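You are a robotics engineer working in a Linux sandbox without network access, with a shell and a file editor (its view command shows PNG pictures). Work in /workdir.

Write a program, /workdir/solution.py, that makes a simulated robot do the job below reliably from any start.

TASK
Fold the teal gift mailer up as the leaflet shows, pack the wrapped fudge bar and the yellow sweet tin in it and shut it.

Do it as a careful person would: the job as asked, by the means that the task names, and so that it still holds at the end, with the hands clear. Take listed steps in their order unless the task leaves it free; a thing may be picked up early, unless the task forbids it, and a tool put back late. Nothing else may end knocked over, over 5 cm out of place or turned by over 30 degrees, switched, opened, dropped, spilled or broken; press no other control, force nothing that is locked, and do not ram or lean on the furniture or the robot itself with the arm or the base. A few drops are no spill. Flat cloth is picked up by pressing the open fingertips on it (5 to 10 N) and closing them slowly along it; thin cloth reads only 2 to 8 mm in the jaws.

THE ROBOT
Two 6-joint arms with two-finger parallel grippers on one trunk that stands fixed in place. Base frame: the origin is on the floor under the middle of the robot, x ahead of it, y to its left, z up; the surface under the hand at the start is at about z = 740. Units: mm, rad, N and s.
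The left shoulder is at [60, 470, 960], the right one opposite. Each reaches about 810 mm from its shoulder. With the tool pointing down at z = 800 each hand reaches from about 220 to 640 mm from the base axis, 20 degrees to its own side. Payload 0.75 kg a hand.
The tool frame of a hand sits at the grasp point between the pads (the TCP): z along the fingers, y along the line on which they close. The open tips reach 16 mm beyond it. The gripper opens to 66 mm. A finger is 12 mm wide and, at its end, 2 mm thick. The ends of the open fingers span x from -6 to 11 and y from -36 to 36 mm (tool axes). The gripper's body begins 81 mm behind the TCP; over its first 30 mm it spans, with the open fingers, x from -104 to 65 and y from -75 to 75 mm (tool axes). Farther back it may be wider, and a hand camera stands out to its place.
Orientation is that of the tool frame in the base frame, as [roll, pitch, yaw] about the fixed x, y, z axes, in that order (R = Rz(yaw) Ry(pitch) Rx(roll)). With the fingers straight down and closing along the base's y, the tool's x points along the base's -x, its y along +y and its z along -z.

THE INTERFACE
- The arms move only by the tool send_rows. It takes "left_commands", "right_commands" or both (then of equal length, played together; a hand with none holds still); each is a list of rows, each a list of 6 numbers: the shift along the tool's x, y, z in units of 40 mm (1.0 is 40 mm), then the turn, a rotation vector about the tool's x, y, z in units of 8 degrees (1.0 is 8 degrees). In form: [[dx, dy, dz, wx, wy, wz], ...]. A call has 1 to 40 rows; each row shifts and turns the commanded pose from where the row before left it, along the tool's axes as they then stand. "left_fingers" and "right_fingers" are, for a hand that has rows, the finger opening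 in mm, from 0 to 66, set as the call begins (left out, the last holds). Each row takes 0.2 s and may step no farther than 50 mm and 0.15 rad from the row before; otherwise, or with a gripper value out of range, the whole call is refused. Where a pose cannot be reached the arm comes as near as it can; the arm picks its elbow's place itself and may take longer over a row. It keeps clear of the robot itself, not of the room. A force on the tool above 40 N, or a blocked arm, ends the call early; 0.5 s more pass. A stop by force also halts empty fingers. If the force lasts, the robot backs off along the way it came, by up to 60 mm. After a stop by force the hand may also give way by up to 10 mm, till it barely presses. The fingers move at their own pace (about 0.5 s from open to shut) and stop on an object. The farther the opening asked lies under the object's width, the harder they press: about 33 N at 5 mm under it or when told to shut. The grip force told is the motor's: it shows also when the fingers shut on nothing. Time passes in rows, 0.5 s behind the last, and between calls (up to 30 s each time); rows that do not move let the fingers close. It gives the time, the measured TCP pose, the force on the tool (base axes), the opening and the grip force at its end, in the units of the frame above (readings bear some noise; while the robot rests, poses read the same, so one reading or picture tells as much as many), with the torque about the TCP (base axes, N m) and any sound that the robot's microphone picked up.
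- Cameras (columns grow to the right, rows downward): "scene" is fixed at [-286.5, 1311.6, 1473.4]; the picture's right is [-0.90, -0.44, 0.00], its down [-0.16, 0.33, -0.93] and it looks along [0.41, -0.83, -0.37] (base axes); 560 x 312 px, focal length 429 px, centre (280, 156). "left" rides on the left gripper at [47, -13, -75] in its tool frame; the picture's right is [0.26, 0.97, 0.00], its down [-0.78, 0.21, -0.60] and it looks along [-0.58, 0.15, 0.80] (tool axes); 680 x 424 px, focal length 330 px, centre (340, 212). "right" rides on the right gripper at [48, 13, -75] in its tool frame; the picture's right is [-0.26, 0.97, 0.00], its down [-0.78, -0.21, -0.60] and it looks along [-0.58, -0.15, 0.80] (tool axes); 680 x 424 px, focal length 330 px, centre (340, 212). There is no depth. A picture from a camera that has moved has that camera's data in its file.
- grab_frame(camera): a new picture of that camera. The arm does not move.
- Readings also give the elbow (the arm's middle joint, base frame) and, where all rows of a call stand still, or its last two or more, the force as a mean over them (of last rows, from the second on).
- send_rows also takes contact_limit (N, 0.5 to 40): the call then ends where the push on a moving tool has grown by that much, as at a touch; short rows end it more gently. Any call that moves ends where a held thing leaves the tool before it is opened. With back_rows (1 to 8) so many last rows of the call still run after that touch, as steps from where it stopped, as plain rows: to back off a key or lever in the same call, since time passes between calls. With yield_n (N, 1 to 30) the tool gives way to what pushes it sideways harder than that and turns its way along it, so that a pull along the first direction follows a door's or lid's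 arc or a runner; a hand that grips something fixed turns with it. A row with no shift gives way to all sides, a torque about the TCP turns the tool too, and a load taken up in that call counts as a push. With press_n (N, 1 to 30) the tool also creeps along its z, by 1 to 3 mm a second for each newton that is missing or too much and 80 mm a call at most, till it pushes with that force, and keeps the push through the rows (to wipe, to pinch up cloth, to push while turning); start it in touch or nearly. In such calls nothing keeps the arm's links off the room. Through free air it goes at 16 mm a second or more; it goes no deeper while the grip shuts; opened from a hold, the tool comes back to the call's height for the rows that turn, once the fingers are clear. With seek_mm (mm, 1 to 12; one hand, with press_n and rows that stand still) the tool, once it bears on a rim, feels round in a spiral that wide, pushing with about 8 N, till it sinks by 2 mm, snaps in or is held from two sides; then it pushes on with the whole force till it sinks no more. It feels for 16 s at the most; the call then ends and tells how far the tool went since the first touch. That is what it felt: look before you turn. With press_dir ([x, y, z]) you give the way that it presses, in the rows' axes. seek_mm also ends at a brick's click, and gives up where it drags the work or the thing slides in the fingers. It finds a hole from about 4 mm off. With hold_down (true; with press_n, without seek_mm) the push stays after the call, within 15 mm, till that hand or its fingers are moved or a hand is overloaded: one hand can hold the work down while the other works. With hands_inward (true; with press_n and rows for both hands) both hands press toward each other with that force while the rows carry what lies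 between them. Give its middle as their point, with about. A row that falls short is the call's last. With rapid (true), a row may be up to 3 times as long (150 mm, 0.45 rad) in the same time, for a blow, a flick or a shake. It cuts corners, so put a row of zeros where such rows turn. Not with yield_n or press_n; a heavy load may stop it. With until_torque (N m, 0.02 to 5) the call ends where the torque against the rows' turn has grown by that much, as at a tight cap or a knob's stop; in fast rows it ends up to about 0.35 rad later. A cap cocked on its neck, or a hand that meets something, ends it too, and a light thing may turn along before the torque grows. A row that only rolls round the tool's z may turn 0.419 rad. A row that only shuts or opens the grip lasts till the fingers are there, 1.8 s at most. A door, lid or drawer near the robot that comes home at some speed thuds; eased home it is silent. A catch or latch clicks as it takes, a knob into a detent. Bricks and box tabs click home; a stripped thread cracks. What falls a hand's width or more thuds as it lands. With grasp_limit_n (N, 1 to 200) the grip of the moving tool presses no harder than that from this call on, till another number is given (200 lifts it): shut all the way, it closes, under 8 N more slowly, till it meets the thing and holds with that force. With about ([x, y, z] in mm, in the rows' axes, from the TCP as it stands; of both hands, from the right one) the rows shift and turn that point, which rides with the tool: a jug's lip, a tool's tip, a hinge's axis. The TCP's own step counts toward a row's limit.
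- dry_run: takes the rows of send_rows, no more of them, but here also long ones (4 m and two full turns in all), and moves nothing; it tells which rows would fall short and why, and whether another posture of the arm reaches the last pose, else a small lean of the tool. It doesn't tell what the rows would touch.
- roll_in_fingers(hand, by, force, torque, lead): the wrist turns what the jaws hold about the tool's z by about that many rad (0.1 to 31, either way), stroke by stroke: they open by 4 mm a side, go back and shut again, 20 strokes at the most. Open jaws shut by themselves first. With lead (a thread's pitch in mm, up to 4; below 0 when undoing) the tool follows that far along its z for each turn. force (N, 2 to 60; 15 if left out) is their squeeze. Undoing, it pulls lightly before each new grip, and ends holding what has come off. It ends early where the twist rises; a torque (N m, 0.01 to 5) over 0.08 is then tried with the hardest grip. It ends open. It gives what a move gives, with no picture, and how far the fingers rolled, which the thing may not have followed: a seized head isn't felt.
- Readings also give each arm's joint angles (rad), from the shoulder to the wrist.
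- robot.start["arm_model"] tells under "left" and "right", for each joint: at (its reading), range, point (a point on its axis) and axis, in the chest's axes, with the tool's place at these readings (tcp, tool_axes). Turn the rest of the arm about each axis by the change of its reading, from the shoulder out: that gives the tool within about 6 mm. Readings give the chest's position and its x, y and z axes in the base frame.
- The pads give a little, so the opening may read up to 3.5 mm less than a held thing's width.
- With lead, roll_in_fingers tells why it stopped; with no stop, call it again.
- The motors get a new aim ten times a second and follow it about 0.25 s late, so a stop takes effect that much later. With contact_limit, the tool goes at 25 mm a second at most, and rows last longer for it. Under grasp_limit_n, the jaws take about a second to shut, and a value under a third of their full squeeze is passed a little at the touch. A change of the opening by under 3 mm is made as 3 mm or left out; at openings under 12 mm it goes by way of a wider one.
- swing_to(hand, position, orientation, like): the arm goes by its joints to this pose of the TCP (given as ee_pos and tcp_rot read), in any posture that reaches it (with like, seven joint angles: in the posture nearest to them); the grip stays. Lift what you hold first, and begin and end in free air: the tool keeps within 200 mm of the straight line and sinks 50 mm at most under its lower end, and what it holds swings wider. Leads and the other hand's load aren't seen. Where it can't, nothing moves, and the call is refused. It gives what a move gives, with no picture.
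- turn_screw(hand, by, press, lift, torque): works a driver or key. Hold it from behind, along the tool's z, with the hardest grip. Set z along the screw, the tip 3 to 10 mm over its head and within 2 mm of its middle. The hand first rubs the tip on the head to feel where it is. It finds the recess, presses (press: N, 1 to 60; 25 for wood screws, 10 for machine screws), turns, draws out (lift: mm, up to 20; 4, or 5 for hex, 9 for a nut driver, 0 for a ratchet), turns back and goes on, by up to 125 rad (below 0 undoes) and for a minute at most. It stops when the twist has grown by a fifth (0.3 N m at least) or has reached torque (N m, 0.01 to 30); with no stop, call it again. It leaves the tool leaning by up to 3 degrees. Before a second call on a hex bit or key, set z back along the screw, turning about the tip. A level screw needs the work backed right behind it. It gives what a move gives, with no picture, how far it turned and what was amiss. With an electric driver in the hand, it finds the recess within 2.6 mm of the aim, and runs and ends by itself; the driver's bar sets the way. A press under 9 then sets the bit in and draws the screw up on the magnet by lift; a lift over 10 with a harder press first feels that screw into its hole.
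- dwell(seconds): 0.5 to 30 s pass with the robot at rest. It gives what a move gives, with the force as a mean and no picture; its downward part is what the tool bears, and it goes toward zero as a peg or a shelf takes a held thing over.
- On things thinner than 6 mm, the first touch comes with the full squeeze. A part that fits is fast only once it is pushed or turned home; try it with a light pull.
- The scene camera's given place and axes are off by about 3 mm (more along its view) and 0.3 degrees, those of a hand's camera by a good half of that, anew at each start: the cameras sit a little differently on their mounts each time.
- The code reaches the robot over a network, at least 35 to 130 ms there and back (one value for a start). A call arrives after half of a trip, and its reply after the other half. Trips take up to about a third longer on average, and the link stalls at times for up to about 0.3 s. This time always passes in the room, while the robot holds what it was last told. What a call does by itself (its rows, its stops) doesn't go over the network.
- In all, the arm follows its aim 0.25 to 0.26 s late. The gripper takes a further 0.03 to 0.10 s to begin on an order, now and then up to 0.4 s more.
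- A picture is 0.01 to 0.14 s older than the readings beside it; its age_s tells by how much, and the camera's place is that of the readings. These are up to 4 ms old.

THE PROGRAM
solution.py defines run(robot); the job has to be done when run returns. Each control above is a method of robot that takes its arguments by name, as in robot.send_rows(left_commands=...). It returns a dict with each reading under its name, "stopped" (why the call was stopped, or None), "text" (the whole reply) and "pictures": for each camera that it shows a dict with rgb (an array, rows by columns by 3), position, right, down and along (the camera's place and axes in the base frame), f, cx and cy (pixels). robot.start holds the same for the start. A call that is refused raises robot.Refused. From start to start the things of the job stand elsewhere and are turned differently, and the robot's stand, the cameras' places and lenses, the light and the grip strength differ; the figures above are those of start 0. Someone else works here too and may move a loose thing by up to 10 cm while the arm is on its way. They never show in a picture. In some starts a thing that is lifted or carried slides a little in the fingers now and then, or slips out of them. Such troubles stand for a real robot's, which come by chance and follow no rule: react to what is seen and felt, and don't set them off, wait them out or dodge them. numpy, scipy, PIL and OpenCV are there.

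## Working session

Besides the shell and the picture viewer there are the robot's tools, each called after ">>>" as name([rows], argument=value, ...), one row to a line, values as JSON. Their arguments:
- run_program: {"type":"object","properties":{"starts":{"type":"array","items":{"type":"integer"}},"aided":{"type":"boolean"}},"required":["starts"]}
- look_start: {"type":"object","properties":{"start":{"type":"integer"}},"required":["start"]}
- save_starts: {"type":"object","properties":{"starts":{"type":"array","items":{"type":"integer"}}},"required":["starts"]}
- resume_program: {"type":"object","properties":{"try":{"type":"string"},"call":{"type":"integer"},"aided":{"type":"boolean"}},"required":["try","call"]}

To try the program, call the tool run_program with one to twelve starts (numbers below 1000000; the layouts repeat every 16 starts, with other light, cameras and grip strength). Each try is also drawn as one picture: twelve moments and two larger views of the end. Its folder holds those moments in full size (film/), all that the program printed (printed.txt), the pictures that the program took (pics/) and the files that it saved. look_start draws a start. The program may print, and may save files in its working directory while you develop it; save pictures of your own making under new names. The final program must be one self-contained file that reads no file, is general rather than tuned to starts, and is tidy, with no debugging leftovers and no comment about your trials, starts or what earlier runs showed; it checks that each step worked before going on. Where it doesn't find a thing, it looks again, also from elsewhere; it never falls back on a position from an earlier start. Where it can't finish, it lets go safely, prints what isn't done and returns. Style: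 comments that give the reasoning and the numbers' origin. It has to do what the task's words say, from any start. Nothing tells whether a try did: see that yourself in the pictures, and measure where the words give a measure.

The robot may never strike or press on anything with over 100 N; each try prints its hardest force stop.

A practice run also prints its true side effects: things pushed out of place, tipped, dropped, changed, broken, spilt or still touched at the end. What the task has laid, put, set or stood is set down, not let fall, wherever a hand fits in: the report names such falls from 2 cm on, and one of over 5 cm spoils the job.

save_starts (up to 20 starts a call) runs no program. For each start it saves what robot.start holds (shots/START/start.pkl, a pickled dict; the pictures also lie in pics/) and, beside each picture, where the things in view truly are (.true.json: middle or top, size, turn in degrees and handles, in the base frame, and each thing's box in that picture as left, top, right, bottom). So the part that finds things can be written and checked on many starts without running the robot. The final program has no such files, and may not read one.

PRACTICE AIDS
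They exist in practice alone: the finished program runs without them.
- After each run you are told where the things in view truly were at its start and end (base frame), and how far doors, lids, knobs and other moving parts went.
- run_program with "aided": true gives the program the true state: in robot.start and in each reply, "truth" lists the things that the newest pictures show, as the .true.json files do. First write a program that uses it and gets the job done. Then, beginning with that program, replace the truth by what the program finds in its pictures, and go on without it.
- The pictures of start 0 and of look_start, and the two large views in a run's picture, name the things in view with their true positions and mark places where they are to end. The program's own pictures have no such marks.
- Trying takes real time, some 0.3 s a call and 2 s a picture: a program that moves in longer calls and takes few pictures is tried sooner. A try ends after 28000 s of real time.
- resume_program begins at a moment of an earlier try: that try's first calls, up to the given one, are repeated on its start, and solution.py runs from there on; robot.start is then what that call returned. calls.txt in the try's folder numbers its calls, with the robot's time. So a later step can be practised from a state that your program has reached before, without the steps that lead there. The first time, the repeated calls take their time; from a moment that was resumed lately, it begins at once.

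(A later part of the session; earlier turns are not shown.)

```bash
cd /workdir && cat src/k_work.py
```

```text
# ---------------------------------------------------------------- front and back wall
# A wall's crease springs back by about 63 degrees from the farthest it was bent, so each panel is
# bent that much too far. The hand gives way by about 1.5 mm for each newton: loaded() allows for it.

def leaning(azimuth, tilt, roll=0):
    """Tool axes of a hand that leans by tilt toward an azimuth.

    With roll 0 the fingers are abreast and the camera is below; with roll +-90 one lies over the other.
    """
    return rz(azimuth - 180) @ ry(-tilt) @ DOWN @ rz(roll)


def stacked(azimuth, tilt, camera=180):
    """One finger over the other, with the camera toward an azimuth. Also the lower finger's sign."""
    roll = 90 if sind(camera - azimuth) * (leaning(0, 0, 90)[1, 0]) > 0 else -90
    return leaning(azimuth, tilt, roll), int(np.sign(leaning(0, 0, roll)[0, 1]))


def finger_at(point, R, sign, opening):
    """The pose that puts the tip of one finger (sign: its side along the tool's y) at a point."""
    return Pose(np.asarray(point, float) - R[:, 1] * sign * opening / 2, R)


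def press(rig, poses, force):
    """Come straight down on the card at {hand: pose} with shut fingers, and bear on it."""
    rig.place({h: p.moved(UP * 8) for h, p in poses.items()}, 100, fingers={h: 0 for h in poses}, within=2)
    rig.move({h: [p, h.loaded(p, -UP * force)] for h, p in poses.items()}, 25)


def let_go(rig, hands, rise):
    """Take the load off first, so that the card isn't dragged."""
    rig.move({h: [h.tip(), h.tip().moved(UP * 10), h.tip().moved(UP * rise)] for h in hands}, 60)


def slide(rig, goal, spots, lean=25):
    """Drag the flat blank toward a goal with fingertips pressed on it at {hand: (x, y)}."""
    def on(hand, pose):
        return Pose(pose @ (*spots[hand], CARD), leaning(hand.side * 110, lean))

    def pulling(hand, a, b):                  # the table's friction is nearly as much as the 5 N pressed with
        return hand.loaded(on(hand, b), 4.5 * unit(on(hand, b).p - on(hand, a).p) - 5 * UP)

    start = rig.box.pose
    travel(rig, {h: on(h, start).moved(UP * 60) if h in spots else parked(h) for h in rig.hands}, {h: 0 for h in spots})
    press(rig, {h: on(h, start) for h in spots}, 5)
    way = [start.toward(goal, u) for u in np.linspace(0, 1, 20)]
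    rig.move({h: [pulling(h, a, b) for a, b in zip(way, way[1:])] for h in spots}, 80)
    let_go(rig, list(spots), 60)
    rig.box = Mailer(goal, rig.box.angles)


def curl(rig, hand, name, length, angle):
    """Bend a flat panel up: one finger stands behind its crease, the other squeezes its edge, and the hand rocks.

    The crease takes about 6 N at the edge. Friction gives that from a squeeze of 15 N, and the standing
    finger needs 22 N of weight not to slide under that squeeze.
    """
    squeeze, weight = 15, 22
    out = rig.box.pose.R @ PANELS[name][2]
    azimuth, span = np.degrees(np.arctan2(out[1], out[0])), length + 7
    edge = rig.box.folded({name: 0}).on(name, length - 2)
    foot = edge - out * span + UP * CARD
    R, outer = stacked(azimuth, 4.5)          # a lean that sets the outer finger lower by the card's thickness
    start = finger_at(edge + out * 7, R, outer, span)

    def rocked(tilt, force):
        return hand.loaded(finger_at(foot, stacked(azimuth, tilt)[0], -outer, span), -UP * force, foot)

    travel(rig, {rig.other(hand): parked(rig.other(hand)), hand: start.moved(UP * 60)}, {hand: span})
    rig.place({hand: start.moved(UP * 6)}, 80)
    # The outer finger comes down on the table and nudges the blank, so it is sure to lie against the edge.
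    nudge = [hand.loaded(start.moved(-out * d), -UP * 5) for d in (0, 11)]
    rig.move({hand: nudge + [hand.loaded(finger_at(edge, stacked(azimuth, 2.5)[0], outer, span), -UP * weight)]}, 25)
    rig.move({hand: rocked(2, weight)}, fingers={hand: span - 12}, rest=3, grasp_limit_n=squeeze)
    rig.move({hand: [rocked(a, weight) for a in steps(2, -angle)[1:]]}, 60, rest=3)
    rig.move({hand: rocked(-angle, 9)})        # opening drives the lower finger down, so most of the load goes first
    rig.move({hand: rocked(-angle, 0)}, fingers={hand: 66}, rest=2, grasp_limit_n=200)
    let_go(rig, [hand], 50)


def on_face(box, name, key, azimuth, opening=0, camera=180):
    """The lower fingertip on a panel's outer face, for a key: its angle, radius, place along, and the hand's tilt."""
    angle, radius, along, tilt = key
    R, lower = stacked(azimuth, tilt, camera)
    return finger_at(box.folded({name: angle}).on(name, radius, along, 0 if opening else 1), R, lower, opening)


def sweep(box, name, keys, *hold):
    """Poses of on_face() through a list of keys, 5 degrees apart."""
    return [on_face(box, name, key, *hold) for a, b in zip(keys, keys[1:])
            for key in np.linspace(a, b, int(abs(b[0] - a[0]) / 5) + 2)[1:]]


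def felt_angle(hand, box, name, opening, sign):
    """The angle of a panel whose outer face touches this fingertip."""
    _, crease, out, _ = PANELS[name]
    tip = hand.tip() @ (0, sign * opening / 2, 0)
    d = box.folded({name: 0}).frame(name).inv() @ tip - crease
    return np.degrees(np.arctan2(d[2], d @ out) + (CARD / 2 + (0 if opening else 1)) / np.hypot(d[2], d @ out))


def dragged(box, holder, hold):
    """The mailer, moved as far as the fingertips that press on it have given way since hold."""
    return Mailer(box.pose.moved((holder.tip().p - hold.p) * (1, 1, 0)), box.angles)


def raise_back(rig):
    """Slip a finger under the bent tuck flap and swing back wall and lid up as one board.

    With the jaws wide open and tilted by 60 degrees, the lower finger lies flattest while the
    gripper's body still clears the table.
    """
    (left, right), box = rig.hands, rig.box
    hold = Pose(box.pose @ (15, 0, CARD), stacked(-88, 38)[0])
    R, lower = stacked(88, 60)
    start, *under = (finger_at(box.pose @ p, R, lower, 66) for p in ((280, 10, 4.5), (266, 10, 4.5), (240, 10, 10)))
    travel(rig, {right: hold.moved(UP * 60), left: start.moved(UP * 50)}, {left: 66, right: 0})
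    press(rig, {right: hold}, 16)
    rig.place({left: start}, 80)
    rig.move({left: under}, 40)
    # the radius is that of the tuck flap's middle; the lid comes near the holding hand at 112 degrees
    keys = [(3, 186, 10, 60), (15, 188, 10, 60), (30, 190, 10, 58), (50, 192, 10, 55), (75, 194, 10, 50),
            (100, 195, 10, 45), (112, 195, 10, 45)]
    rig.move({left: sweep(box, "back", keys, 88, 66)}, 60)
    rig.dwell(10)                             # a crease sets while it is held
    rig.move({left: sweep(box, "back", keys[:-4:-1] + [(45, 200, 10, 55), (40, 240, 10, 55)], 88, 66)}, 100)
    let_go(rig, [right], 30)


def crease_back(rig):
    """Fold the half-raised back wall right over the floor, so that it springs back to upright.

    The finger pushes just above the lid's crease (radius 72), which then hardly bends.
    """
    (left, right), box = rig.hands, rig.box
    hold = Pose(box.pose @ (-50, -80, CARD), leaning(box.pose.yaw() - 146, 43, 105))      # beside the lid's way
    keys = [(35, 200, -40, 70), (40, 140, -50, 70), (60, 125, -55, 70), (80, 80, -55, 65), (100, 72, -40, 55),
            (138, 72, -35, 45)]
    travel(rig, {right: hold.moved(UP * 50), left: on_face(box, "back", keys[0], 88)}, {left: 0, right: 0})
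    press(rig, {right: hold}, 20)
    hold = right.tip()
    rig.move({left: sweep(box, "back", keys, 88)}, 70)
    pin = left.goal()
    for force in (7, 11, 15):
        if felt_angle(left, dragged(box, right, hold), "back", 0, stacked(88, 45)[1]) > 137:
            break
        rig.move({left: left.loaded(pin, -UP * force)}, 40, rest=1)
    # From here on the folding finger pins the mailer by itself, and the lid needs the holder's room.
    box = dragged(box, right, hold)
    rig.box = box.folded({"back": 138})
    let_go(rig, [right], 10)
    travel(rig, {right: parked(right)})
    rig.move({left: left.loaded(on_face(box, "back", (156, 72, -35, 45), 88), -UP * 21)}, 40, rest=2)
    rig.dwell(2)
    rig.move({left: sweep(box, "back", [(145, 72, -35, 45), (90, 72, -40, 55), (25, 110, -50, 55)], 88)}, 80)
    let_go(rig, [left], 60)


def raise_front(rig):
    """Slip a finger under the bent front wall, beside its thumb notch, and fold it over to 146 degrees."""
    (left, right), box = rig.hands, rig.box
    hold = Pose(box.pose @ (18, 75, CARD), leaning(box.pose.yaw() + 90, 40, 90))
    R, lower = stacked(-85, 60)
    start, *under = (finger_at(box.pose @ p, R, lower, 66) for p in ((-122, 45, 4.5), (-108, 45, 4.5), (-98, 45, 8)))
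    travel(rig, {left: hold.moved(UP * 70), right: start.moved(UP * 50)}, {left: 0, right: 66})
    press(rig, {left: hold}, 20)
    hold = left.tip()
    rig.place({right: start}, 80)
    rig.move({right: under}, 40)
    keys = [(10, 45, 45, 60), (30, 47, 45, 60), (60, 48, 45, 60), (90, 48, 45, 55), (135, 48, 45, 50)]
    rig.move({right: sweep(box, "front", keys, -85, 66)}, 50)
    key = keys[-1]
    for _ in range(4):                        # the arm gives way, so the wall is pushed on till it is felt to be there
        short = 146 - felt_angle(right, dragged(box, left, hold), "front", 66, lower)
        if short < 1.5 or key[0] >= 170:
            break
        last, key = key, (min(key[0] + short + 2, 170), *key[1:])
        rig.move({right: sweep(box, "front", [last, key], -85, 66)}, 40, rest=1)
    rig.dwell(2)
    rig.move({right: sweep(box, "front", [key, (90, 50, 45, 50), (50, 70, 45, 50)], -85, 66)}, 80)
    let_go(rig, [left, right], 70)


# ---------------------------------------------------------------- ears and side walls
# One hand holds the mailer by its front wall while the other works on its own side.

def front_grip(hand, box, lean=32):
    """The pose that pinches the standing front wall from above, halfway down and clear of the notch."""
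    # On the flat blank the fingers would lie level, pointing at the crease.
    R = box.frame("front").R @ ry(-90) @ rz(90 * hand.side) @ DOWN @ ry(lean)
    return Pose(box.on("front", HEIGHT - 30, hand.side * 38, -CARD / 2), R)


def grips_card(hand):
    """One or two layers of card read 1.8 to 5.5 mm."""
    return 0.9 < hand.opening < 7


def pinch(rig, hand, what):
    rig.grip({hand: 0}, 4)
    if not grips_card(hand):
        raise Failed("the %s is not in the fingers" % what)


def grips_front(hand, box):
    """Whether the hand still has the front wall, about where it took it."""
    return grips_card(hand) and front_grip(hand, box).gap(hand.tip())[0] < 22


def take_front(rig, hand):
    # Leaning to its own side leaves the other hand room; on a mailer turned far that would point at the robot.
    grip = front_grip(hand, rig.box.folded({"front": 88}), 32 if abs(rig.box.pose.yaw()) < 30 else 12)
    travel(rig, {hand: backed(grip, 60)}, {hand: 34})
    rig.place({hand: grip}, 80)
    pinch(rig, hand, "front wall")
    hand.holds = grip


def drop_front(rig, hand):
    rig.move({hand: hand.holds}, 30)
    rig.grip({hand: 30}, 3)
    hand.holds = None
    rig.move({hand: backed(hand.goal(), 60)}, 100, free=True)


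def carry_box(rig, hand, goal):
    """Slide the held mailer over the table, with a little of its weight taken off."""
    start, grip = rig.box.pose, rig.box.pose.inv() @ hand.holds
    rig.move({hand: [start.toward(goal, u).moved(UP * 2) @ grip for u in np.linspace(0, 1, 12)] + [goal @ grip]},
             100, rest=1)
    hand.holds, rig.box.pose = goal @ grip, goal


def fold_ear(rig, hand, wall):
    """Push an ear round to 158 degrees with shut fingers, from behind it: it may lean outward by 35."""
    box, back = rig.box, 1 if wall == "back" else -1
    # At these angles of the ear: the fingertip's radius and height, the hand's tilt and azimuth. The tip goes
    # lower as the ear turns in, to stay on it. At the back, the hand has to start flat enough to pass under the wing.
    angles, tilts = (-42, 0, 90, 150), (58, 58, 52, 50) if back > 0 else (50, 50, 52, 50)
    if box.angles["top", hand.side] > 5:      # steeper, so that the gripper's body passes over the bent side
        tilts = (36,) * 4
    course = (50, 38, 37, 37), (29, 26, 17, 14), tilts, (92, 95, 100, 90 + 18 * back)

    def pose(angle):
        radius, height, tilt, azimuth = (np.interp(angle, angles, values) for values in course)
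        return on_face(box, (wall + " ear", hand.side), (angle, radius, back * (WALL + height), tilt),
                       box.pose.yaw() + hand.side * azimuth, 0, 0)

    start = pose(-42)
    travel(rig, {hand: backed(start, 35)}, {hand: 0})
    rig.place({hand: start}, 80)
    rig.move({hand: [pose(a) for a in steps(-42, 95)]}, 50)
    if np.linalg.norm(hand.error()) < 20:     # else the ear's lower edge has caught, and force would not help
        rig.move({hand: [pose(a) for a in steps(95, 158)]}, 50)
    # Straight out to the side: on the way it came, the finger would draw the other ear out.
    out = hand.goal().moved(box.pose.R @ (-12 * back, hand.side * 65, 0))
    rig.move({hand: [out, backed(out, 40)]}, 80)


def stand_back(rig, hand):
    """Bring back wall and lid upright with the pad of an open finger, reaching down behind the wing.

    A back wall that leans out by 10 degrees lifts its ears into the way of the side walls' tops.
    """
    box = rig.box

    def pose(angle):
        R = leaning(box.pose.yaw() + hand.side * 90, 52)       # steep enough to clear a half-raised side wall
        return finger_at(box.folded({"back": angle}).on("lid", 78, hand.side * 64), R, hand.side, 66)

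    first = box.angles["back"] - 14
    travel(rig, {hand: backed(pose(first), 85)}, {hand: 66})
    rig.move({hand: [pose(a) for a in steps(first, 97)]}, 70, rest=1)
    rig.move({hand: [pose(70), backed(pose(70), 85)]}, 90)
    rig.box = box.folded({"back": 85})


def raise_side(rig, hand):
    """Swing a side's three panels up as one board, with a finger under them."""
    box, holder, side = rig.box, rig.other(hand), hand.side
    grip, azimuth = holder.holds, box.pose.yaw() + side * 90
    R, lower = stacked(azimuth, 60, 0)
    start, *under = (finger_at(box.pose @ (0, side * y, z), R, lower, 66) for y, z in ((232, 5), (210, 5), (190, 9)))
    travel(rig, {hand: start.moved(UP * 40)}, {hand: 66})
    rig.place({hand: start}, 60)
    # Tipped by 5 degrees over its far edge, the mailer lifts this side's end by 26 mm.
    far_edge = Pose(box.pose @ (0, -side * SIDE, 0), box.pose.R)
    rig.move({holder: grip.about(far_edge, rx(side * 5)).moved(UP)}, 40)
    rig.move({hand: under}, 40)
    rig.move({holder: [grip, holder.loaded(grip, -UP * 14)]}, 30)
    keys = [(5, 102, 0, 60), (30, 104, 0, 60), (60, 106, 0, 60), (115, 106, 0, 60)]      # the ears stop it about here
    rig.move({hand: sweep(box, ("outer", side), keys, azimuth, 66, 0)}, 60)
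    rig.move({hand: sweep(box, ("outer", side), [keys[-1], (60, 112, 0, 60), (45, 160, 0, 60)], azimuth, 66, 0)}, 80)


def over_side(hand, box, y, z, tilt, opening):
    """Fingers astride a side wall, the inner one at (y, z), leaning 7 degrees off the lid."""
    R, outer = stacked(box.pose.yaw() + hand.side * 90, tilt, 0)
    return finger_at(box.pose @ (-2, hand.side * y, z), R @ ry(7), -outer, opening)


def roll_side(rig, hand):
    """Draw the raised side in over the ears, and close the jaws on it so that its inner wall hangs down."""
    box, holder = rig.box, rig.other(hand)
    rig.move({holder: holder.loaded(holder.holds, -UP * 14)}, 30)
    # The inner finger follows the inner wall's outer face: (y, z, tilt), from the side's cross-section.
    if box.angles["top", hand.side] + box.angles["inner", hand.side] < 60:
        opening, keys = 55, [(190, 80, 15), (140, 96, 19), (100, 104, 24), (70, 100, 26), (48, 84, 28), (42, 68, 28)]
    else:                                     # rolled before and sprung out, it leans lower
        opening, keys = 45, [(105, 100, 25), (102, 63, 25), (51, 63, 25)]
    travel(rig, {hand: over_side(hand, box, *keys[0], opening)}, {hand: opening})
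    rig.move({hand: [over_side(hand, box, *key, opening) for key in keys[1:]]}, 70)
    for y, z, tilt, opening in (42, 46, 15, 50), (50, 30, 0, 40), (61, 32, 0, 29), (71, 36, 0, 19):
        rig.move({hand: over_side(hand, box, y, z, tilt, opening)}, 50, {hand: opening})


def lock_side(rig, hand):
    """Pinch the doubled wall and rock it till its tabs click into the floor's slots."""
    box, heard = rig.box, rig.clicks

    def tilted(pose, tilt, height):
        return pose.about(Pose(box.pose @ (0, hand.side * 90, height), box.pose.R), rx(hand.side * tilt))

    for _ in range(8):
        rig.move({hand: over_side(hand, box, 80, 38, 0, 10)}, 50, {hand: 16}, rest=1)
        rig.grip({hand: 0}, 3)
        grip = hand.tip()
        if hand.opening > 10:                 # wider than the wall and an ear: the tabs drag on the floor
            rig.move({hand: tilted(grip, -14, 38).moved(UP * 3)}, 40, rest=2)
            rig.move({hand: grip}, 40, rest=1)
        rig.move({hand: hand.loaded(tilted(grip, 18, 62), -UP * 14)}, 40, rest=2)
        rig.move({hand: tilted(grip, 18, 62)}, 30)
        if rig.clicks > heard:
            break
    rig.move({hand: [over_side(hand, box, 70, z, 0, 30) for z in (45, 85)]}, 80, {hand: 30})


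def press_top(rig, hand):
    """Push the wall's narrow top down, so that the tabs are home."""
    top = Pose(rig.box.pose @ (-2, hand.side * 82.5, 66), rig.box.pose.R @ ry(-20) @ rz(hand.side * 90) @ DOWN)
    travel(rig, {hand: top.moved(UP * 30)}, {hand: 0})
    press(rig, {hand: top}, 20)
    let_go(rig, [hand], 40)
```

```bash
cd /workdir && cat src/l_close.py src/m_job.py
```

```text
# ---------------------------------------------------------------- packing and shutting

def across(hand, box, pitch, tilt):
    """Tool axes with the jaws across the lid's crease, pitched to the front and tilted to the hand's own side."""
    return box.pose.R @ ry(-pitch) @ rz(90 * hand.side) @ DOWN @ ry(tilt)


def from_side(hand, box, name, radius, along, tilt, off=-CARD / 2):
    """Fingers astride the lid or the tuck flap, reaching in from the hand's side."""
    pitch = box.angles["back"] - 90 + box.angles["lid"] + (box.angles["tuck"] if name == "tuck" else 0)
    return Pose(box.on(name, radius, hand.side * along, off), across(hand, box, pitch, tilt))


def open_lid(rig, hand):
    """Bend the upright lid back by 65 degrees between loose jaws; it springs back to about 27."""
    def pose(angle):
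        return from_side(hand, rig.box.folded({"lid": angle}), "lid", 80, 62, 75)

    first = rig.box.angles["lid"]
    travel(rig, {hand: backed(pose(first), 85)}, {hand: 50})
    rig.move({hand: pose(first)}, 100, free=True)
    rig.move({hand: [pose(a) for a in steps(first, -65)]}, 80, {hand: 10}, rest=1)
    rig.move({hand: [pose(a) for a in steps(-65, -35)] + [backed(pose(-35), 85)]}, 90, {hand: 50})


def pack(rig, name, along, y, gap, course):
    """Set a thing down in the mailer, lengthwise, holding it so far along from its middle.

    That middle comes to y and follows a course of (x, lean), with the thing's lowest edge gap over the floor.
    It leans so that the hand clears the front wall or the lid.
    """
    hand, box, width = rig.left, rig.box, THINGS[name].width
    grip = pick(rig, name, [Pose((-along, 0, 6), DOWN)])
    places = [box.pose @ Pose((x, y, CARD + gap + width / 2 * sind(abs(lean))), ry(-lean) @ rz(-90)) for x, lean in course]
    way, back = [place @ grip for place in places], box.pose.R[:, 0]
    # 76 mm clears the walls, which are 64 high
    rig.move({hand: [hand.goal().moved(UP * 76), way[0].moved(UP * 76 - back * 10)]}, 120, free=True)
    check_held(hand, name)
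    rig.place({hand: way[0].moved(UP * 66)}, 80)
    check_held(hand, name)
    for pose in way:
        rig.move({hand: pose}, 50, rest=1)
    rig.things[name], lean = places[-1], course[-1][1]
    loose = way[-1].moved(-back * lean / 10)
    rig.move({hand: loose}, 20, {hand: width + 8}, rest=2, grasp_limit_n=200)
    rig.move({hand: [loose.moved(UP * 30 - back * lean / 4), loose.moved(UP * 100 - back * 15)]}, 60)


def at_wing(hand, box, out, ahead=34.4):
    """Open jaws at the lid's side edge, the front fingertip so far outside the wing's crease and ahead of the lid."""
    return from_side(hand, box, "lid", 58, WING + out, 75, 33 - ahead)


def at_tuck(hand, box):
    return from_side(hand, box, "tuck", 36, 52, 78)


def pinch_tuck(rig, hand, opening):
    travel(rig, {hand: backed(at_tuck(hand, rig.box), 95)}, {hand: opening})
    rig.place({hand: at_tuck(hand, rig.box)}, 100, within=2)
    pinch(rig, hand, "tuck flap")


def take_lid(rig, hand):
    """Pinch the lid from the side and stand it upright; once that side's wing is folded, hold it by the tuck flap."""
    box = rig.box
    if box.angles["wing", hand.side] < 30:
        travel(rig, {hand: at_wing(hand, box, 68)}, {hand: 66})
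        rig.place({hand: at_wing(hand, box, -25)}, 100, within=2)
        pinch(rig, hand, "lid")
        way = [at_wing(hand, box.folded({"lid": a}), -25) for a in steps(box.angles["lid"], 2)]
        rig.move({hand: [pose.moved(-UP * 4) for pose in way]}, 60, rest=1)      # else its crease tips the mailer up
    else:
        pinch_tuck(rig, hand, 20)             # opened wider, the lower finger would meet the wing
    hand.holds = hand.goal()


def drop_lid(rig, hand):
    """If the hand holds the lid, it lets go and draws out along its fingers."""
    if hand.holds:
        hand.holds = None
        rig.grip({hand: 20}, 2)
        rig.move({hand: backed(hand.goal(), 95)}, 100)


def fold_tuck(rig, hand):
    """Fold the pinched tuck flap to 145 degrees and let go; it springs back to about 75."""
    def pose(tuck):
        return at_tuck(hand, rig.box.folded({"tuck": tuck}))

    rig.move({hand: [pose(a) for a in steps(rig.box.angles["tuck"], 145)]}, 100)
    rig.move({hand: [pose(a) for a in steps(145, 83)]}, 120)
    rig.move({hand: [pose(83), backed(pose(83), 95)]}, 80, {hand: 30})


def fold_wing(rig, hand):
    """Push a wing round with the front finger, then pinch it flat on the lid; let go at once, it stands at 91 degrees."""
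    box, angles = rig.box, (-15, 15, 35, 55, 75, 100, 128)
    travel(rig, {hand: at_wing(hand, box, 68, -22)}, {hand: 66})
    rig.place({hand: at_wing(hand, box, 36, -22)}, 80, within=2)
    # The fingertip has to stay on the outer half of the 51 mm wing: farther in it jams, farther out it slips off.
    # So the arm goes round in short arcs and leads each by as much as it gave way in the last.
    for first, last in zip(angles, angles[1:]):
        lead = -hand.error()
        rig.move({hand: [at_wing(hand, box, 37 * cosd(a), 37 * sind(a) + 3).moved(lead) for a in steps(first, last)]}, 50)
    rig.move({hand: at_wing(hand, box, -25)}, 30, {hand: 0}, rest=4)
    rig.grip({hand: 66}, 2)
    rig.move({hand: at_wing(hand, box, 68)}, 100)


def pin_side(rig, hand):
    """Bear on a side wall's top with the upper fingertip, outside the wing's way.

    That leaves only 3 mm to spare either way. So the lower fingertip first nudges the wall, by 5 mm, and
    the jaws' opening sets the upper one 6 mm in from its face.
    """
    box = rig.box
    R, lower = stacked(box.pose.yaw() + hand.side * 90, 70, 0)
    start, nudged_in, down = (finger_at(box.pose @ (0, hand.side * y, z), R, -lower, 18)
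                              for y, z in ((97, 71), (SIDE - 10, 71), (SIDE - 10, 64)))
    travel(rig, {hand: start.moved(UP * 30 + (start.p - nudged_in.p))}, {hand: 18})
    rig.place({hand: start}, 80)
    rig.move({hand: [nudged_in, down, hand.loaded(down, -UP * 21)]}, 25)
    if hand.tip().p[2] < down.p[2] - 7:
        raise Failed("the finger slid off the side wall")
    rig.box = Mailer(box.pose @ Pose((0, -hand.side * 5, 0), np.eye(3)), box.angles)


def reopen(rig, hand):
    """Bend a half-shut lid back by its tuck flap, so that it springs upright."""
    pin_side(rig, rig.other(hand))
    pinch_tuck(rig, hand, 26)
    lids = np.r_[steps(rig.box.angles["lid"], -50), steps(-50, 0)]
    rig.move({hand: [at_tuck(hand, rig.box.folded({"lid": a})) for a in lids]}, 80)
    hand.holds = hand.goal()
    drop_lid(rig, hand)
    let_go(rig, [rig.other(hand)], 70)


def shut(rig, hand):
    """Swing the lid down while the other hand pins a side wall.

    The tuck flap passes inside the front wall only if it is folded by over 106 degrees, so from 37 to 77
    degrees of the lid the jaws go astride both and keep it at 119.
    """
    holder = rig.other(hand)
    pin_side(rig, holder)
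    box, along = rig.box, holder.side * 25    # near the holder, so that the push does not turn the mailer round it

    def axes(lid, pitch):
        return across(hand, box, pitch, np.interp(lid, (0, 55), (40, 0))) @ rz(180)

    def astride(lid):
        # toward the end the front finger moves up the flap, out of the front wall's way
        on_tuck, on_lid = np.interp(lid, (63, 77), (33, 20)), np.interp(lid, (63, 77), (38, 46))
        folded = box.folded({"lid": lid, "tuck": 119})
        front, back = folded.on("tuck", on_tuck, along), folded.on("lid", LID - on_lid, along)
        span = box.pose.R.T @ (back - front)
        return Pose((front + back) / 2, axes(lid, np.degrees(np.arctan2(span[2], span[0])))), np.linalg.norm(span)

    def behind(lid, radius, pitch, opening=66):
        return finger_at(box.folded({"lid": lid}).on("lid", radius, along), axes(lid, pitch), hand.side, opening)

    # The rear finger brings the lid forward, pitched so that the front one passes over the tuck flap.
    lids = np.linspace(box.angles["lid"] - 8, 35, 10)
    way = [behind(a, np.interp(a, (0, 17, 35), (88, 82, 66)), np.interp(a, (0, 17, 35), (-38, -35, -18))) for a in lids]
    travel(rig, {hand: way[0].moved(box.pose.R @ (0, hand.side * 25, 45))}, {hand: 66})
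    rig.place({hand: way[0]}, 80, within=2)
    rig.move({hand: way}, 50)
    pose, opening = astride(37)
    rig.move({hand: pose}, 60, {hand: opening}, rest=2)
    # It halts on the way, so that the arm's lag does not cut the curve where the flap goes in.
    for a, b in (37, 55), (55, 63), (63, 72), (72, 77):
        rig.move({hand: [astride(lid)[0] for lid in steps(a, b)]}, 50, rest=1)
    # The rear finger pushes on alone. The jaws open by degrees, so that it keeps the lid down meanwhile.
    keys = [(77, 58, 12, 48), (79, 62, -3, 48), (84, 66, -8, 56), (90, 66, -10, 64)]
    for a, b in zip(keys, keys[1:]):
        rig.move({hand: [behind(*key) for key in np.linspace(a, b, 4)[1:]]}, 50, {hand: b[3]}, rest=1)
    rig.move({hand: hand.loaded(behind(91, *keys[-1][1:]), -UP * 10)}, 30, rest=2)
    let_go(rig, [hand], 70)
    let_go(rig, [holder], 70)


def press_lid(rig, hand):
    """Press the lid's front edge down, so that the tuck flap is all the way in."""
    home = Pose(rig.box.folded({"lid": 90}).on("lid", LID - 11.5), across(hand, rig.box, 0, 0) @ rz(180))
    travel(rig, {rig.other(hand): parked(rig.other(hand)), hand: home.moved(UP * 45)}, {hand: 0})
    rig.move({hand: [home, hand.loaded(home, -UP * 14)]}, 30, rest=2)
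    if hand.tip().p[2] > home.p[2] + 2:
        raise Failed("the lid does not go down")
    let_go(rig, [hand], 70)


# ---------------------------------------------------------------- the job
# The places given for the mailer are those where, by the arm model, the working hands reach all their poses.

PACKING = flat(366, 100, -3)


def until(rig, what, actions, hand, expected, good, tries=5):
    """Do a step's actions and look at the outcome with a hand's camera, till the panels' angles are good."""
    for _ in range(tries):
        ended = attempt(rig, *actions)
        if good(inspect(rig, hand, expected, likely=ended)):
            return
    raise Failed(what + " did not work")


def both(name, angle):
    return {(name, side): angle for side in (1, -1)}


def stands_at(box, goal, shift, turn):
    return box.pose.gap(goal)[0] < shift and np.degrees(box.pose.gap(goal)[1]) < turn


def to_site(rig, site, shift, turn):
    """Slide the blank to a site, unless it is within so many mm and degrees of it."""
    left, right = rig.hands
    for _ in range(10):
        yaw, flat_yet = rig.box.pose.yaw(), rig.box.angles["back"] < 15
        if stands_at(rig.box, site, shift, turn if flat_yet else 180):      # turning it takes a hand on the flat lid
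            return
        if rig.box.pose.gap(site)[0] > 45 or not flat_yet:
            attempt(rig, lambda: slide(rig, flat(*site.p[:2], yaw), {right: (30 if flat_yet else -10, 0)}, 15))
        elif yaw < 0:                         # in two goes, so that each hand stays on its own side
            attempt(rig, lambda: slide(rig, flat(412, -55, 30), {left: (0, 150), right: (0, -150)}))
        else:
            attempt(rig, lambda: slide(rig, site, {left: (90, 110), right: (-90, -110)}))
        inspect(rig, right)
    raise Failed("the blank could not be brought to its place")


def hold_at(rig, hand, goal):
    """Hold the mailer by its front wall and carry it to a goal, unless it is held there already."""
    other = rig.other(hand)
    for _ in range(5):
        for holder in rig.hands:
            if holder.holds and not (holder is hand and grips_front(hand, rig.box)):
                drop_front(rig, holder)
        if hand.holds and stands_at(rig.box, goal, 25, 8):
            return
        if not hand.holds:
            inspect(rig, hand)
            attempt(rig, lambda: take_front(rig, hand))
        if hand.holds:
            travel(rig, {other: parked(other)})
            if not attempt(rig, lambda: carry_box(rig, hand, goal)):
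                hand.holds = hand.tip()
            inspect(rig, other)
    raise Failed("the mailer could not be held by its front wall")


def raise_walls(rig):
    """Leaflet step 2, with the lid toward the left hand. A flat panel is first bent, so that a finger gets under it."""
    left, right = rig.hands
    site = flat(412, -46, 76)

    def at_site():
        to_site(rig, site, 32, 10)

    inspect(rig, right)
    to_site(rig, site, 10, 5)
    until(rig, "bending the tuck flap", [at_site, lambda: curl(rig, left, "tuck", 54.3, 32)],
          left, {"tuck": 15}, lambda a: a["tuck"] > 9, tries=7)
    until(rig, "raising the back wall", [at_site, lambda: raise_back(rig)],
          right, {"back": 52, "lid": 1}, lambda a: a["back"] > 35)
    # only at its thumb notch is the front wall narrow enough for the jaws
    until(rig, "bending the front wall",
          [lambda: to_site(rig, flat(404, -60, 76), 27, 10), lambda: curl(rig, right, "front", 52, 27)],
          right, {"front": 12}, lambda a: a["front"] > 7, tries=7)
    until(rig, "creasing the back wall", [at_site, lambda: crease_back(rig)],
          right, {"back": 86, "lid": 1, **both("back ear", -14)}, lambda a: a["back"] > 83.5)
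    until(rig, "raising the front wall", [lambda: to_site(rig, site, 60, 10), lambda: raise_front(rig)],
          right, {"front": 84, **both("front ear", -13)}, lambda a: a["front"] > 75)


def fold_ears(rig):
    """Leaflet step 3. An ear that is in by 72 degrees is pushed the rest of the way by its side wall."""
    for hand, place in (rig.left, flat(405, -20, 0)), (rig.right, flat(411, 92, 0)):
        for wall in ("front", "back"):
            ear = (wall + " ear", hand.side)
            until(rig, "folding the %s %s" % (hand.name, ear[0]),
                  [lambda: hold_at(rig, rig.other(hand), place), lambda: fold_ear(rig, hand, wall)],
                  hand, {ear: 80}, lambda a: a[ear] > 72)
    until(rig, "standing the back wall up", [lambda: stand_back(rig, rig.right)],
          rig.right, {"back": 85, "lid": 1}, lambda a: a["back"] > 77)


def fold_side(rig, hand, raising, rolling):
    """Leaflet steps 4 and 5 for one side, with the mailer at a place for each."""
    holder = rig.other(hand)
    outer, top, inner, *ears = ((name, hand.side) for name in ("outer", "top", "inner", "front ear", "back ear"))
    locked = {outer: 90, top: 87, inner: 93, "front": 89, "back": 89}

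    def lift():
        angles = rig.box.angles
        # If only the top has bent, an ear keeps the side down: the front one, which is brushed in folding the other.
        if angles[outer] < 15 and angles[top] + angles[inner] > 10:
            fold_ear(rig, hand, "front")
        raise_side(rig, hand)

    def lock():
        if rig.box.angles["inner", holder.side] < 45:      # till one side is locked, the back wall creeps outward
            stand_back(rig, hand)
        roll_side(rig, hand)
        lock_side(rig, hand)
        press_top(rig, hand)

    until(rig, "raising the %s wall" % hand.name, [lambda: hold_at(rig, holder, raising), lift],
          hand, {outer: 45, top: 14, inner: 2}, lambda a: a[outer] + (a[top] + a[inner]) / 2 > 43)
    # a wall whose tabs are not in their slots springs open again
    until(rig, "locking the %s wall" % hand.name, [lambda: hold_at(rig, holder, rolling), lock],
          hand, locked, lambda a: a[outer] > 83 and a[top] + a[inner] > 160)
    rig.box = rig.box.folded({**locked, **dict.fromkeys(ears, 89)})       # the ears are out of sight now


def fold_sides(rig):
    fold_side(rig, rig.right, flat(411, 92, 0), flat(390, 0, 0))
    fold_side(rig, rig.left, flat(400, -20, 0), flat(400, -20, 0))


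def pack_things(rig):
    """The lid is bent back out of the hand's way; the tin goes to the back, the bar in front of it."""
    left, right = rig.hands
    until(rig, "opening the lid", [lambda: hold_at(rig, right, PACKING), lambda: open_lid(rig, left)],
          left, {"lid": -27}, lambda a: a["lid"] < -20)
    if right.holds:
        drop_front(rig, right)
    inspect(rig, left)
    # The tin lies to the right and the bar is held left of its middle, so its rear finger passes beside the tin.
    # The bar is pushed up against the tin: both creep forward while the wings are folded, and the tuck flap needs
    # 6 mm behind the front wall. It is let go 4 mm over the floor, so that nothing presses on it.
    for name, how in ("tin", (0, -26, 1, [(25.5, 20)])), ("fudge bar", (14, 11, 4, [(-22, -9), (-13, 0)])):
        for _ in range(6):
            attempt(rig, lambda: pack(rig, name, *how))
            inspect(rig, left)
            if on_floor(rig.box, find_thing(rig, name)):
                break
        else:
            raise Failed("the %s could not be packed" % name)


def shut_lid(rig):
    """Leaflet steps 6 and 7. One hand holds the lid while the other folds a flap of it."""
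    left, right = rig.hands

    def in_reach():
        if not stands_at(rig.box, PACKING, 28, 8):
            drop_lid(rig, right)
            hold_at(rig, right, PACKING)
            drop_front(rig, right)

    def hold_lid(hand):
        if not (hand.holds and grips_card(hand)):
            drop_lid(rig, hand)
            inspect(rig, hand)
            take_lid(rig, hand)
            drop_lid(rig, rig.other(hand))
            inspect(rig, rig.other(hand), {"lid": 2})

    def fold_wings():
        try:
            for hand in rig.hands:
                if rig.box.angles["wing", hand.side] <= 80:
                    hold_lid(rig.other(hand))
                    fold_wing(rig, hand)
                    inspect(rig, hand, {("wing", hand.side): 91})
        finally:
            drop_lid(rig, left)
            drop_lid(rig, right)

    def make_ready():
        """After a miss the lid hangs half shut, and a wing may be bent out."""
        if rig.box.angles["lid"] > 20:
            reopen(rig, left)
            inspect(rig, left, {"lid": 0, **both("wing", 91)})
        in_reach()
        fold_wings()

    until(rig, "folding the tuck flap",
          [in_reach, lambda: hold_lid(right), lambda: pinch_tuck(rig, left, 50), lambda: fold_tuck(rig, left)],
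          left, {"tuck": 75}, lambda a: a["tuck"] > 60)
    # from 80 degrees on, the wings' slanted edges guide them in between the side walls
    until(rig, "folding the wings", [in_reach, fold_wings],
          left, {"lid": -5, **both("wing", 91)}, lambda a: min(a["wing", 1], a["wing", -1]) > 80)
    until(rig, "shutting the lid", [make_ready, lambda: shut(rig, left)],
          left, {"lid": 88, "tuck": 90}, lambda a: a["lid"] > 70)
    # A shut lid shows no outline of its own: the finger feels that it is home, and the picture that it stays down.
    for _ in range(3):
        pressed = attempt(rig, lambda: press_lid(rig, left))
        if inspect(rig, left, {"lid": 91, "tuck": 88})["lid"] > 78 and pressed:
            return
    raise Failed("the lid does not stay shut")


STAGES = [("finding the blank", survey), ("making room", clear_table), ("front and back wall", raise_walls),
          ("ears", fold_ears), ("side walls", fold_sides), ("packing", pack_things), ("shutting the lid", shut_lid)]


def run(robot):
    rig, todo = Rig(robot), list(STAGES)
    try:
        while todo:
            todo[0][1](rig)
            todo.pop(0)
        print("The mailer is folded, packed and shut.")
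    except (Failed, robot.Refused) as trouble:
        print("Stopped, as %s. Not done: %s." % (trouble, "; ".join(name for name, _ in todo)))
        withdraw(rig, rig.hands)
    attempt(rig, lambda: park(rig))
```

```bash
cd /workdir && cat src/h_things.py; cat /tmp/cw.py; cat exp/clear.py exp/all.py; cat build.py
```

```text
# ---------------------------------------------------------------- the fudge bar and the tin

THICK = 18.0                         # of both
Thing = namedtuple("Thing", "length width grip")
# Sizes are measured in the pictures. The bar's grip stays under the 7 N that dents soft food.
THINGS = {"tin": Thing(70, 46, 15), "fudge bar": Thing(96, 36, 4)}
# Fingertip poses in a thing's frame, their lower corners 5 over the table. Leaning along it, the hand reaches farther.
GRIPS = [Pose((0, 0, 5 + abs(lean) / 12), ry(-lean) @ DOWN) for lean in (0, 12, -12, 24, -24, 36, -36, 48, -48)]


def white_patches(view, mask, floor):
    """Patches of a mask that have a label's size, 57 x 36 mm: contour, pose, and the share of its frame it fills."""
    white = cv2.morphologyEx(ndi.binary_fill_holes(mask).astype("u1"), cv2.MORPH_OPEN, np.ones((5, 5), "u1"))
    for contour in cv2.findContours(white, cv2.RETR_EXTERNAL, cv2.CHAIN_APPROX_NONE)[0]:
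        rim = on_plane(rays(cv2.convexHull(contour)[:, 0], view.pic), view.camera, floor + THICK)[:, :2].astype("f4")
        m = cv2.moments(rim)
        if not 1200 < m["m00"] < 2700:
            continue
        x, y = m["m10"] / m["m00"], m["m01"] / m["m00"]
        spread, axes = np.linalg.eigh([[m["mu20"], m["mu11"]], [m["mu11"], m["mu02"]]])
        if 225 < x < 720 and -300 < y < 365 and 1.4 < np.sqrt(spread[1] / spread[0]) < 1.8:      # on the work top
            yaw = (np.degrees(np.arctan2(axes[1, 1], axes[0, 1])) + 90) % 180 - 90
            yield contour[:, 0], Pose((x, y, floor), rz(yaw)), m["m00"] / np.prod(cv2.minAreaRect(rim)[1])


def find_labels(view, floor):
    """Poses of the things whose white top label is in full view, if they lie at this height."""
    soft = view.soft + 6
    warmth = (soft[..., 0] - soft[..., 2]) / soft.sum(-1)          # the labels are 0.11 under the wood
    table = project(np.mgrid[220:721:5, -300:361:5, TABLE:TABLE + 1].reshape(3, -1).T, view.camera, view.pic)[0]
    table = table[at_pixels(view.clear.astype("u1"), table) > 0]
    if len(table) < 100:
        return {}
    wood = np.median(at_pixels(warmth, table))
    plain = (tealness(view.soft) < 0.12) & (soft.max(-1) > 45) & (view.hidden == 0)
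    found, near_hidden = [], cv2.dilate(view.hidden, np.ones((5, 5), "u1"))
    for level in wood + np.linspace(-0.08, -0.005, 7):             # the hand's shadow warms a label by up to 0.08
        for contour, pose, fill in white_patches(view, plain & (warmth < level), floor):
            inside, ends = (project(pose @ [(x, y, THICK) for x in (-a, a) for y in (-11, 11)], view.camera, view.pic)[0]
                            for a in (18, 32))
            label, around = (np.median(at_pixels(warmth, uv)) for uv in (inside, ends))
            # the tin's label is an oval (0.79 of its frame) on yellow, the bar's fills its frame and lies on tan
            name, low, high = ("tin", 0.18, 1) if fill < 0.87 else ("fudge bar", 0.07, 0.24)
            if low < around - label < high and not at_pixels(near_hidden, np.vstack([ends, contour]), 1).any():
                found.append((abs(level - label - 0.05), name, pose))
    return {name: pose for _, name, pose in sorted(found, key=lambda f: -f[0])}     # the best-suited level counts


def on_floor(box, thing):
    return (np.abs((box.pose.inv() @ thing.p)[:2]) < (WALL, SIDE)).all()


def spot_things(rig, hand):
    """Take a picture and note where the things in it lie, on the table or in the mailer."""
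    view = take_view(rig, hand)
    found = find_labels(view, TABLE)
    found.update({name: pose for name, pose in find_labels(view, TABLE + CARD).items() if on_floor(rig.box, pose)})
    rig.things.update(found)
    return found


def find_thing(rig, name):
    """Look where a thing was last seen, then all over the left of the table and into the mailer."""
    hand = rig.left
    spots = [rig.things[name].p] if name in rig.things else []
    spots += [vec(x, y, TABLE) for x, y in ((330, 160), (500, 120), (320, 280), (480, 250), (350, 30), (560, 0), (600, 180))]
    travel(rig, {rig.right: parked(rig.right)})
    for yaw in (-30, -90):                     # from a second side, as the lid or a finger may hide it
        for spot in spots + [rig.box.pose.p]:
            pose = overlook(hand, spot, 340, yaw)
            if has_room(rig, hand, pose, 15) and attempt(rig, lambda: travel(rig, {hand: pose}, {hand: 66}, rest=3)):
                if name in spot_things(rig, hand):
                    return rig.things[name]
    raise Failed("the %s was not found" % name)


def check_held(hand, name):
    if abs(hand.opening - THINGS[name].width + 1) > 4:        # the pads give by up to 3.5 mm
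        raise Failed("the %s is not in the fingers" % name)


def jaws_for(rig, name, tip):
    """The opening to take a thing at a pose. A finger that came down on the other one would tip that over."""
    width, gap = THINGS[name].width, np.inf
    sides = tip @ [(x, y * width / 2, 0) for x in (-9, 9) for y in (-1, 1)]
    for other in rig.things.keys() - {name}:
        outside = np.abs(rig.things[other].inv() @ sides)[:, :2] - vec(*THINGS[other][:2]) / 2
        gap = np.linalg.norm(np.maximum(outside, 0), axis=1).min()
    return np.clip(width + gap - 5, width + 6, 66)         # a finger, some 5 thick there, halves the gap


def first_in_reach(hand, frame, tips):
    """The first of some fingertip poses in a frame that the arm can come down to, or None."""
    return next((tip for tip in tips if all(hand.reaches((frame @ tip).moved(UP * z)) for z in (0, 50))), None)


def pick(rig, name, grips):
    """Take a thing by its long sides with one of some fingertip poses in its frame; returns that pose."""
    hand, thing = rig.left, find_thing(rig, name)
    grip = first_in_reach(hand, thing, grips)
    if grip is None:
        raise Failed("the %s is out of reach" % name)
    # A last look from close by, with the whole label between the fingers: someone may have moved it meanwhile.
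    travel(rig, {hand: thing @ grip @ Pose((25, 0, -80), np.eye(3))}, {hand: 66}, rest=3)
    again = spot_things(rig, hand).get(name)
    if again is None or np.linalg.norm(again.p - thing.p) > 20 or abs(again.R[:, 0] @ thing.R[:, 1]) > sind(15):
        raise Failed("the %s is no longer where it was" % name)
    # So near, the hand's shadow can cut a corner off the label, so its turn is taken from the first look.
    goal = Pose(again.p, thing.R) @ grip
    rig.place({hand: [backed(goal, 35), goal]}, 60, {hand: jaws_for(rig, name, goal)})
    rig.grip({hand: 0}, 14, grasp_limit_n=THINGS[name].grip)      # under so light a limit the jaws shut slowly
    check_held(hand, name)
    return grip


def put_aside(rig, name, place):
    """Carry a thing to a place, just high enough to pass over the other one."""
    hand, lift = rig.left, UP * (THICK + 6)
    grip = pick(rig, name, GRIPS)
    rig.move({hand: [hand.goal().moved(lift), (place @ grip).moved(lift)]}, 120)
    check_held(hand, name)
    rig.move({hand: place @ grip}, 30, rest=1)
    rig.grip({hand: 66}, 3, grasp_limit_n=200)
    rig.move({hand: hand.goal().moved(UP * 50)}, 100)
    rig.things[name] = place
    if np.linalg.norm(find_thing(rig, name).p - place.p) > 15:
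        raise Failed("the %s is not at its place" % name)


def draw_nearer(rig, name):
    """Drag a thing 80 mm toward the shoulder by its top: shut fingers can lean any way, so they outreach a grip."""
    hand, middle = rig.left, rig.things[name].p
    inward = unit((hand.chain.point[1] - middle) * (1, 1, 0))
    frame = Pose(middle, rz(np.degrees(np.arctan2(inward[1], inward[0]))))
    # Held ahead of its middle, it follows without spinning. The tips touch with a corner, 6 from their middle.
    tip = first_in_reach(hand, frame, [Pose((8, 0, THICK + 6 * sind(lean)), leaning(0, lean)) for lean in (20, 30, 40, 50)])
    if tip is None:
        raise Failed("the %s is out of reach" % name)
    top, weight = frame @ tip, 4              # N, too little to dent the fudge
    travel(rig, {hand: top.moved(UP * 50)}, {hand: 0})
    press(rig, {hand: top}, weight)
    rig.move({hand: [hand.loaded(top.moved(inward * d), weight * (inward / 2 - UP)) for d in (0, 40, 80)]}, 50)
    let_go(rig, [hand], 50)
    rig.things[name] = rig.things[name].moved(inward * 80)


def clear_table(rig):
    """The blank needs the middle of the table, so both things go to its near left corner, a finger's room apart."""
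    names, places = list(THINGS), [flat(298, y, 0) for y in (328, 258)]
    for _ in range(14):
        for name in names:
            if name not in rig.things:
                find_thing(rig, name)
        name = min(names, key=lambda n: places[0].gap(rig.things[n])[0])       # so that the place is sure to be free
        if attempt(rig, lambda: put_aside(rig, name, places[0])):
            names.remove(name)
            places.pop(0)
        elif first_in_reach(rig.left, rig.things[name], GRIPS) is None:
            attempt(rig, lambda: draw_nearer(rig, name))
        if not names:
            return
    raise Failed("the table could not be cleared")
import sys,json,glob; sys.path.insert(0,'/workdir')
from solution import *
from PIL import Image
def load(f):
    p=json.load(open(f[:-4]+'.json')); p['rgb']=np.array(Image.open(f).convert('RGB')); p['size']=p['rgb'].shape[:2]; p.setdefault('opening',66); return p
def experiment(rig, first=0):
    job(rig, 0, 1)
    for t in rig.robot.truth or []:
        if 'fudge' in t['name'] or 'tin' in t['name']: print(t['name'], t.get('centre'), t.get('yaw'))
def experiment(rig, first=0):
    job(rig, first)
    dwell(rig, 10); say(rig, 'end'); print('done', {k: round(v) for k, v in angles(rig.robot.truth).items()})
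#!/usr/bin/env python3
"""build.py exp.py [run mark]: solution.py = library + harness + experiment"""
import sys,glob,pickle,base64
src=''.join(open(f).read() for f in sorted(glob.glob('/workdir/src/[a-z]_*.py')))
if sys.argv[1]=='final':
    open('/workdir/solution.py','w').write(src); compile(src,'s','exec'); sys.exit()
state=''
if len(sys.argv)>2:
    d=glob.glob('/workdir/runs/'+sys.argv[2]+'*')[0]
    st=pickle.load(open(d+'/states.pkl','rb'))[sys.argv[3]]; state=base64.b64encode(pickle.dumps(st)).decode(); print('resume',d.split('/')[-1],st['n'])
open('/workdir/solution.py','w').write(src+open('/workdir/src/dev.py').read()+'STATE=%r\n'%state+open(sys.argv[1]).read())
compile(open('/workdir/solution.py').read(),'s','exec')
```

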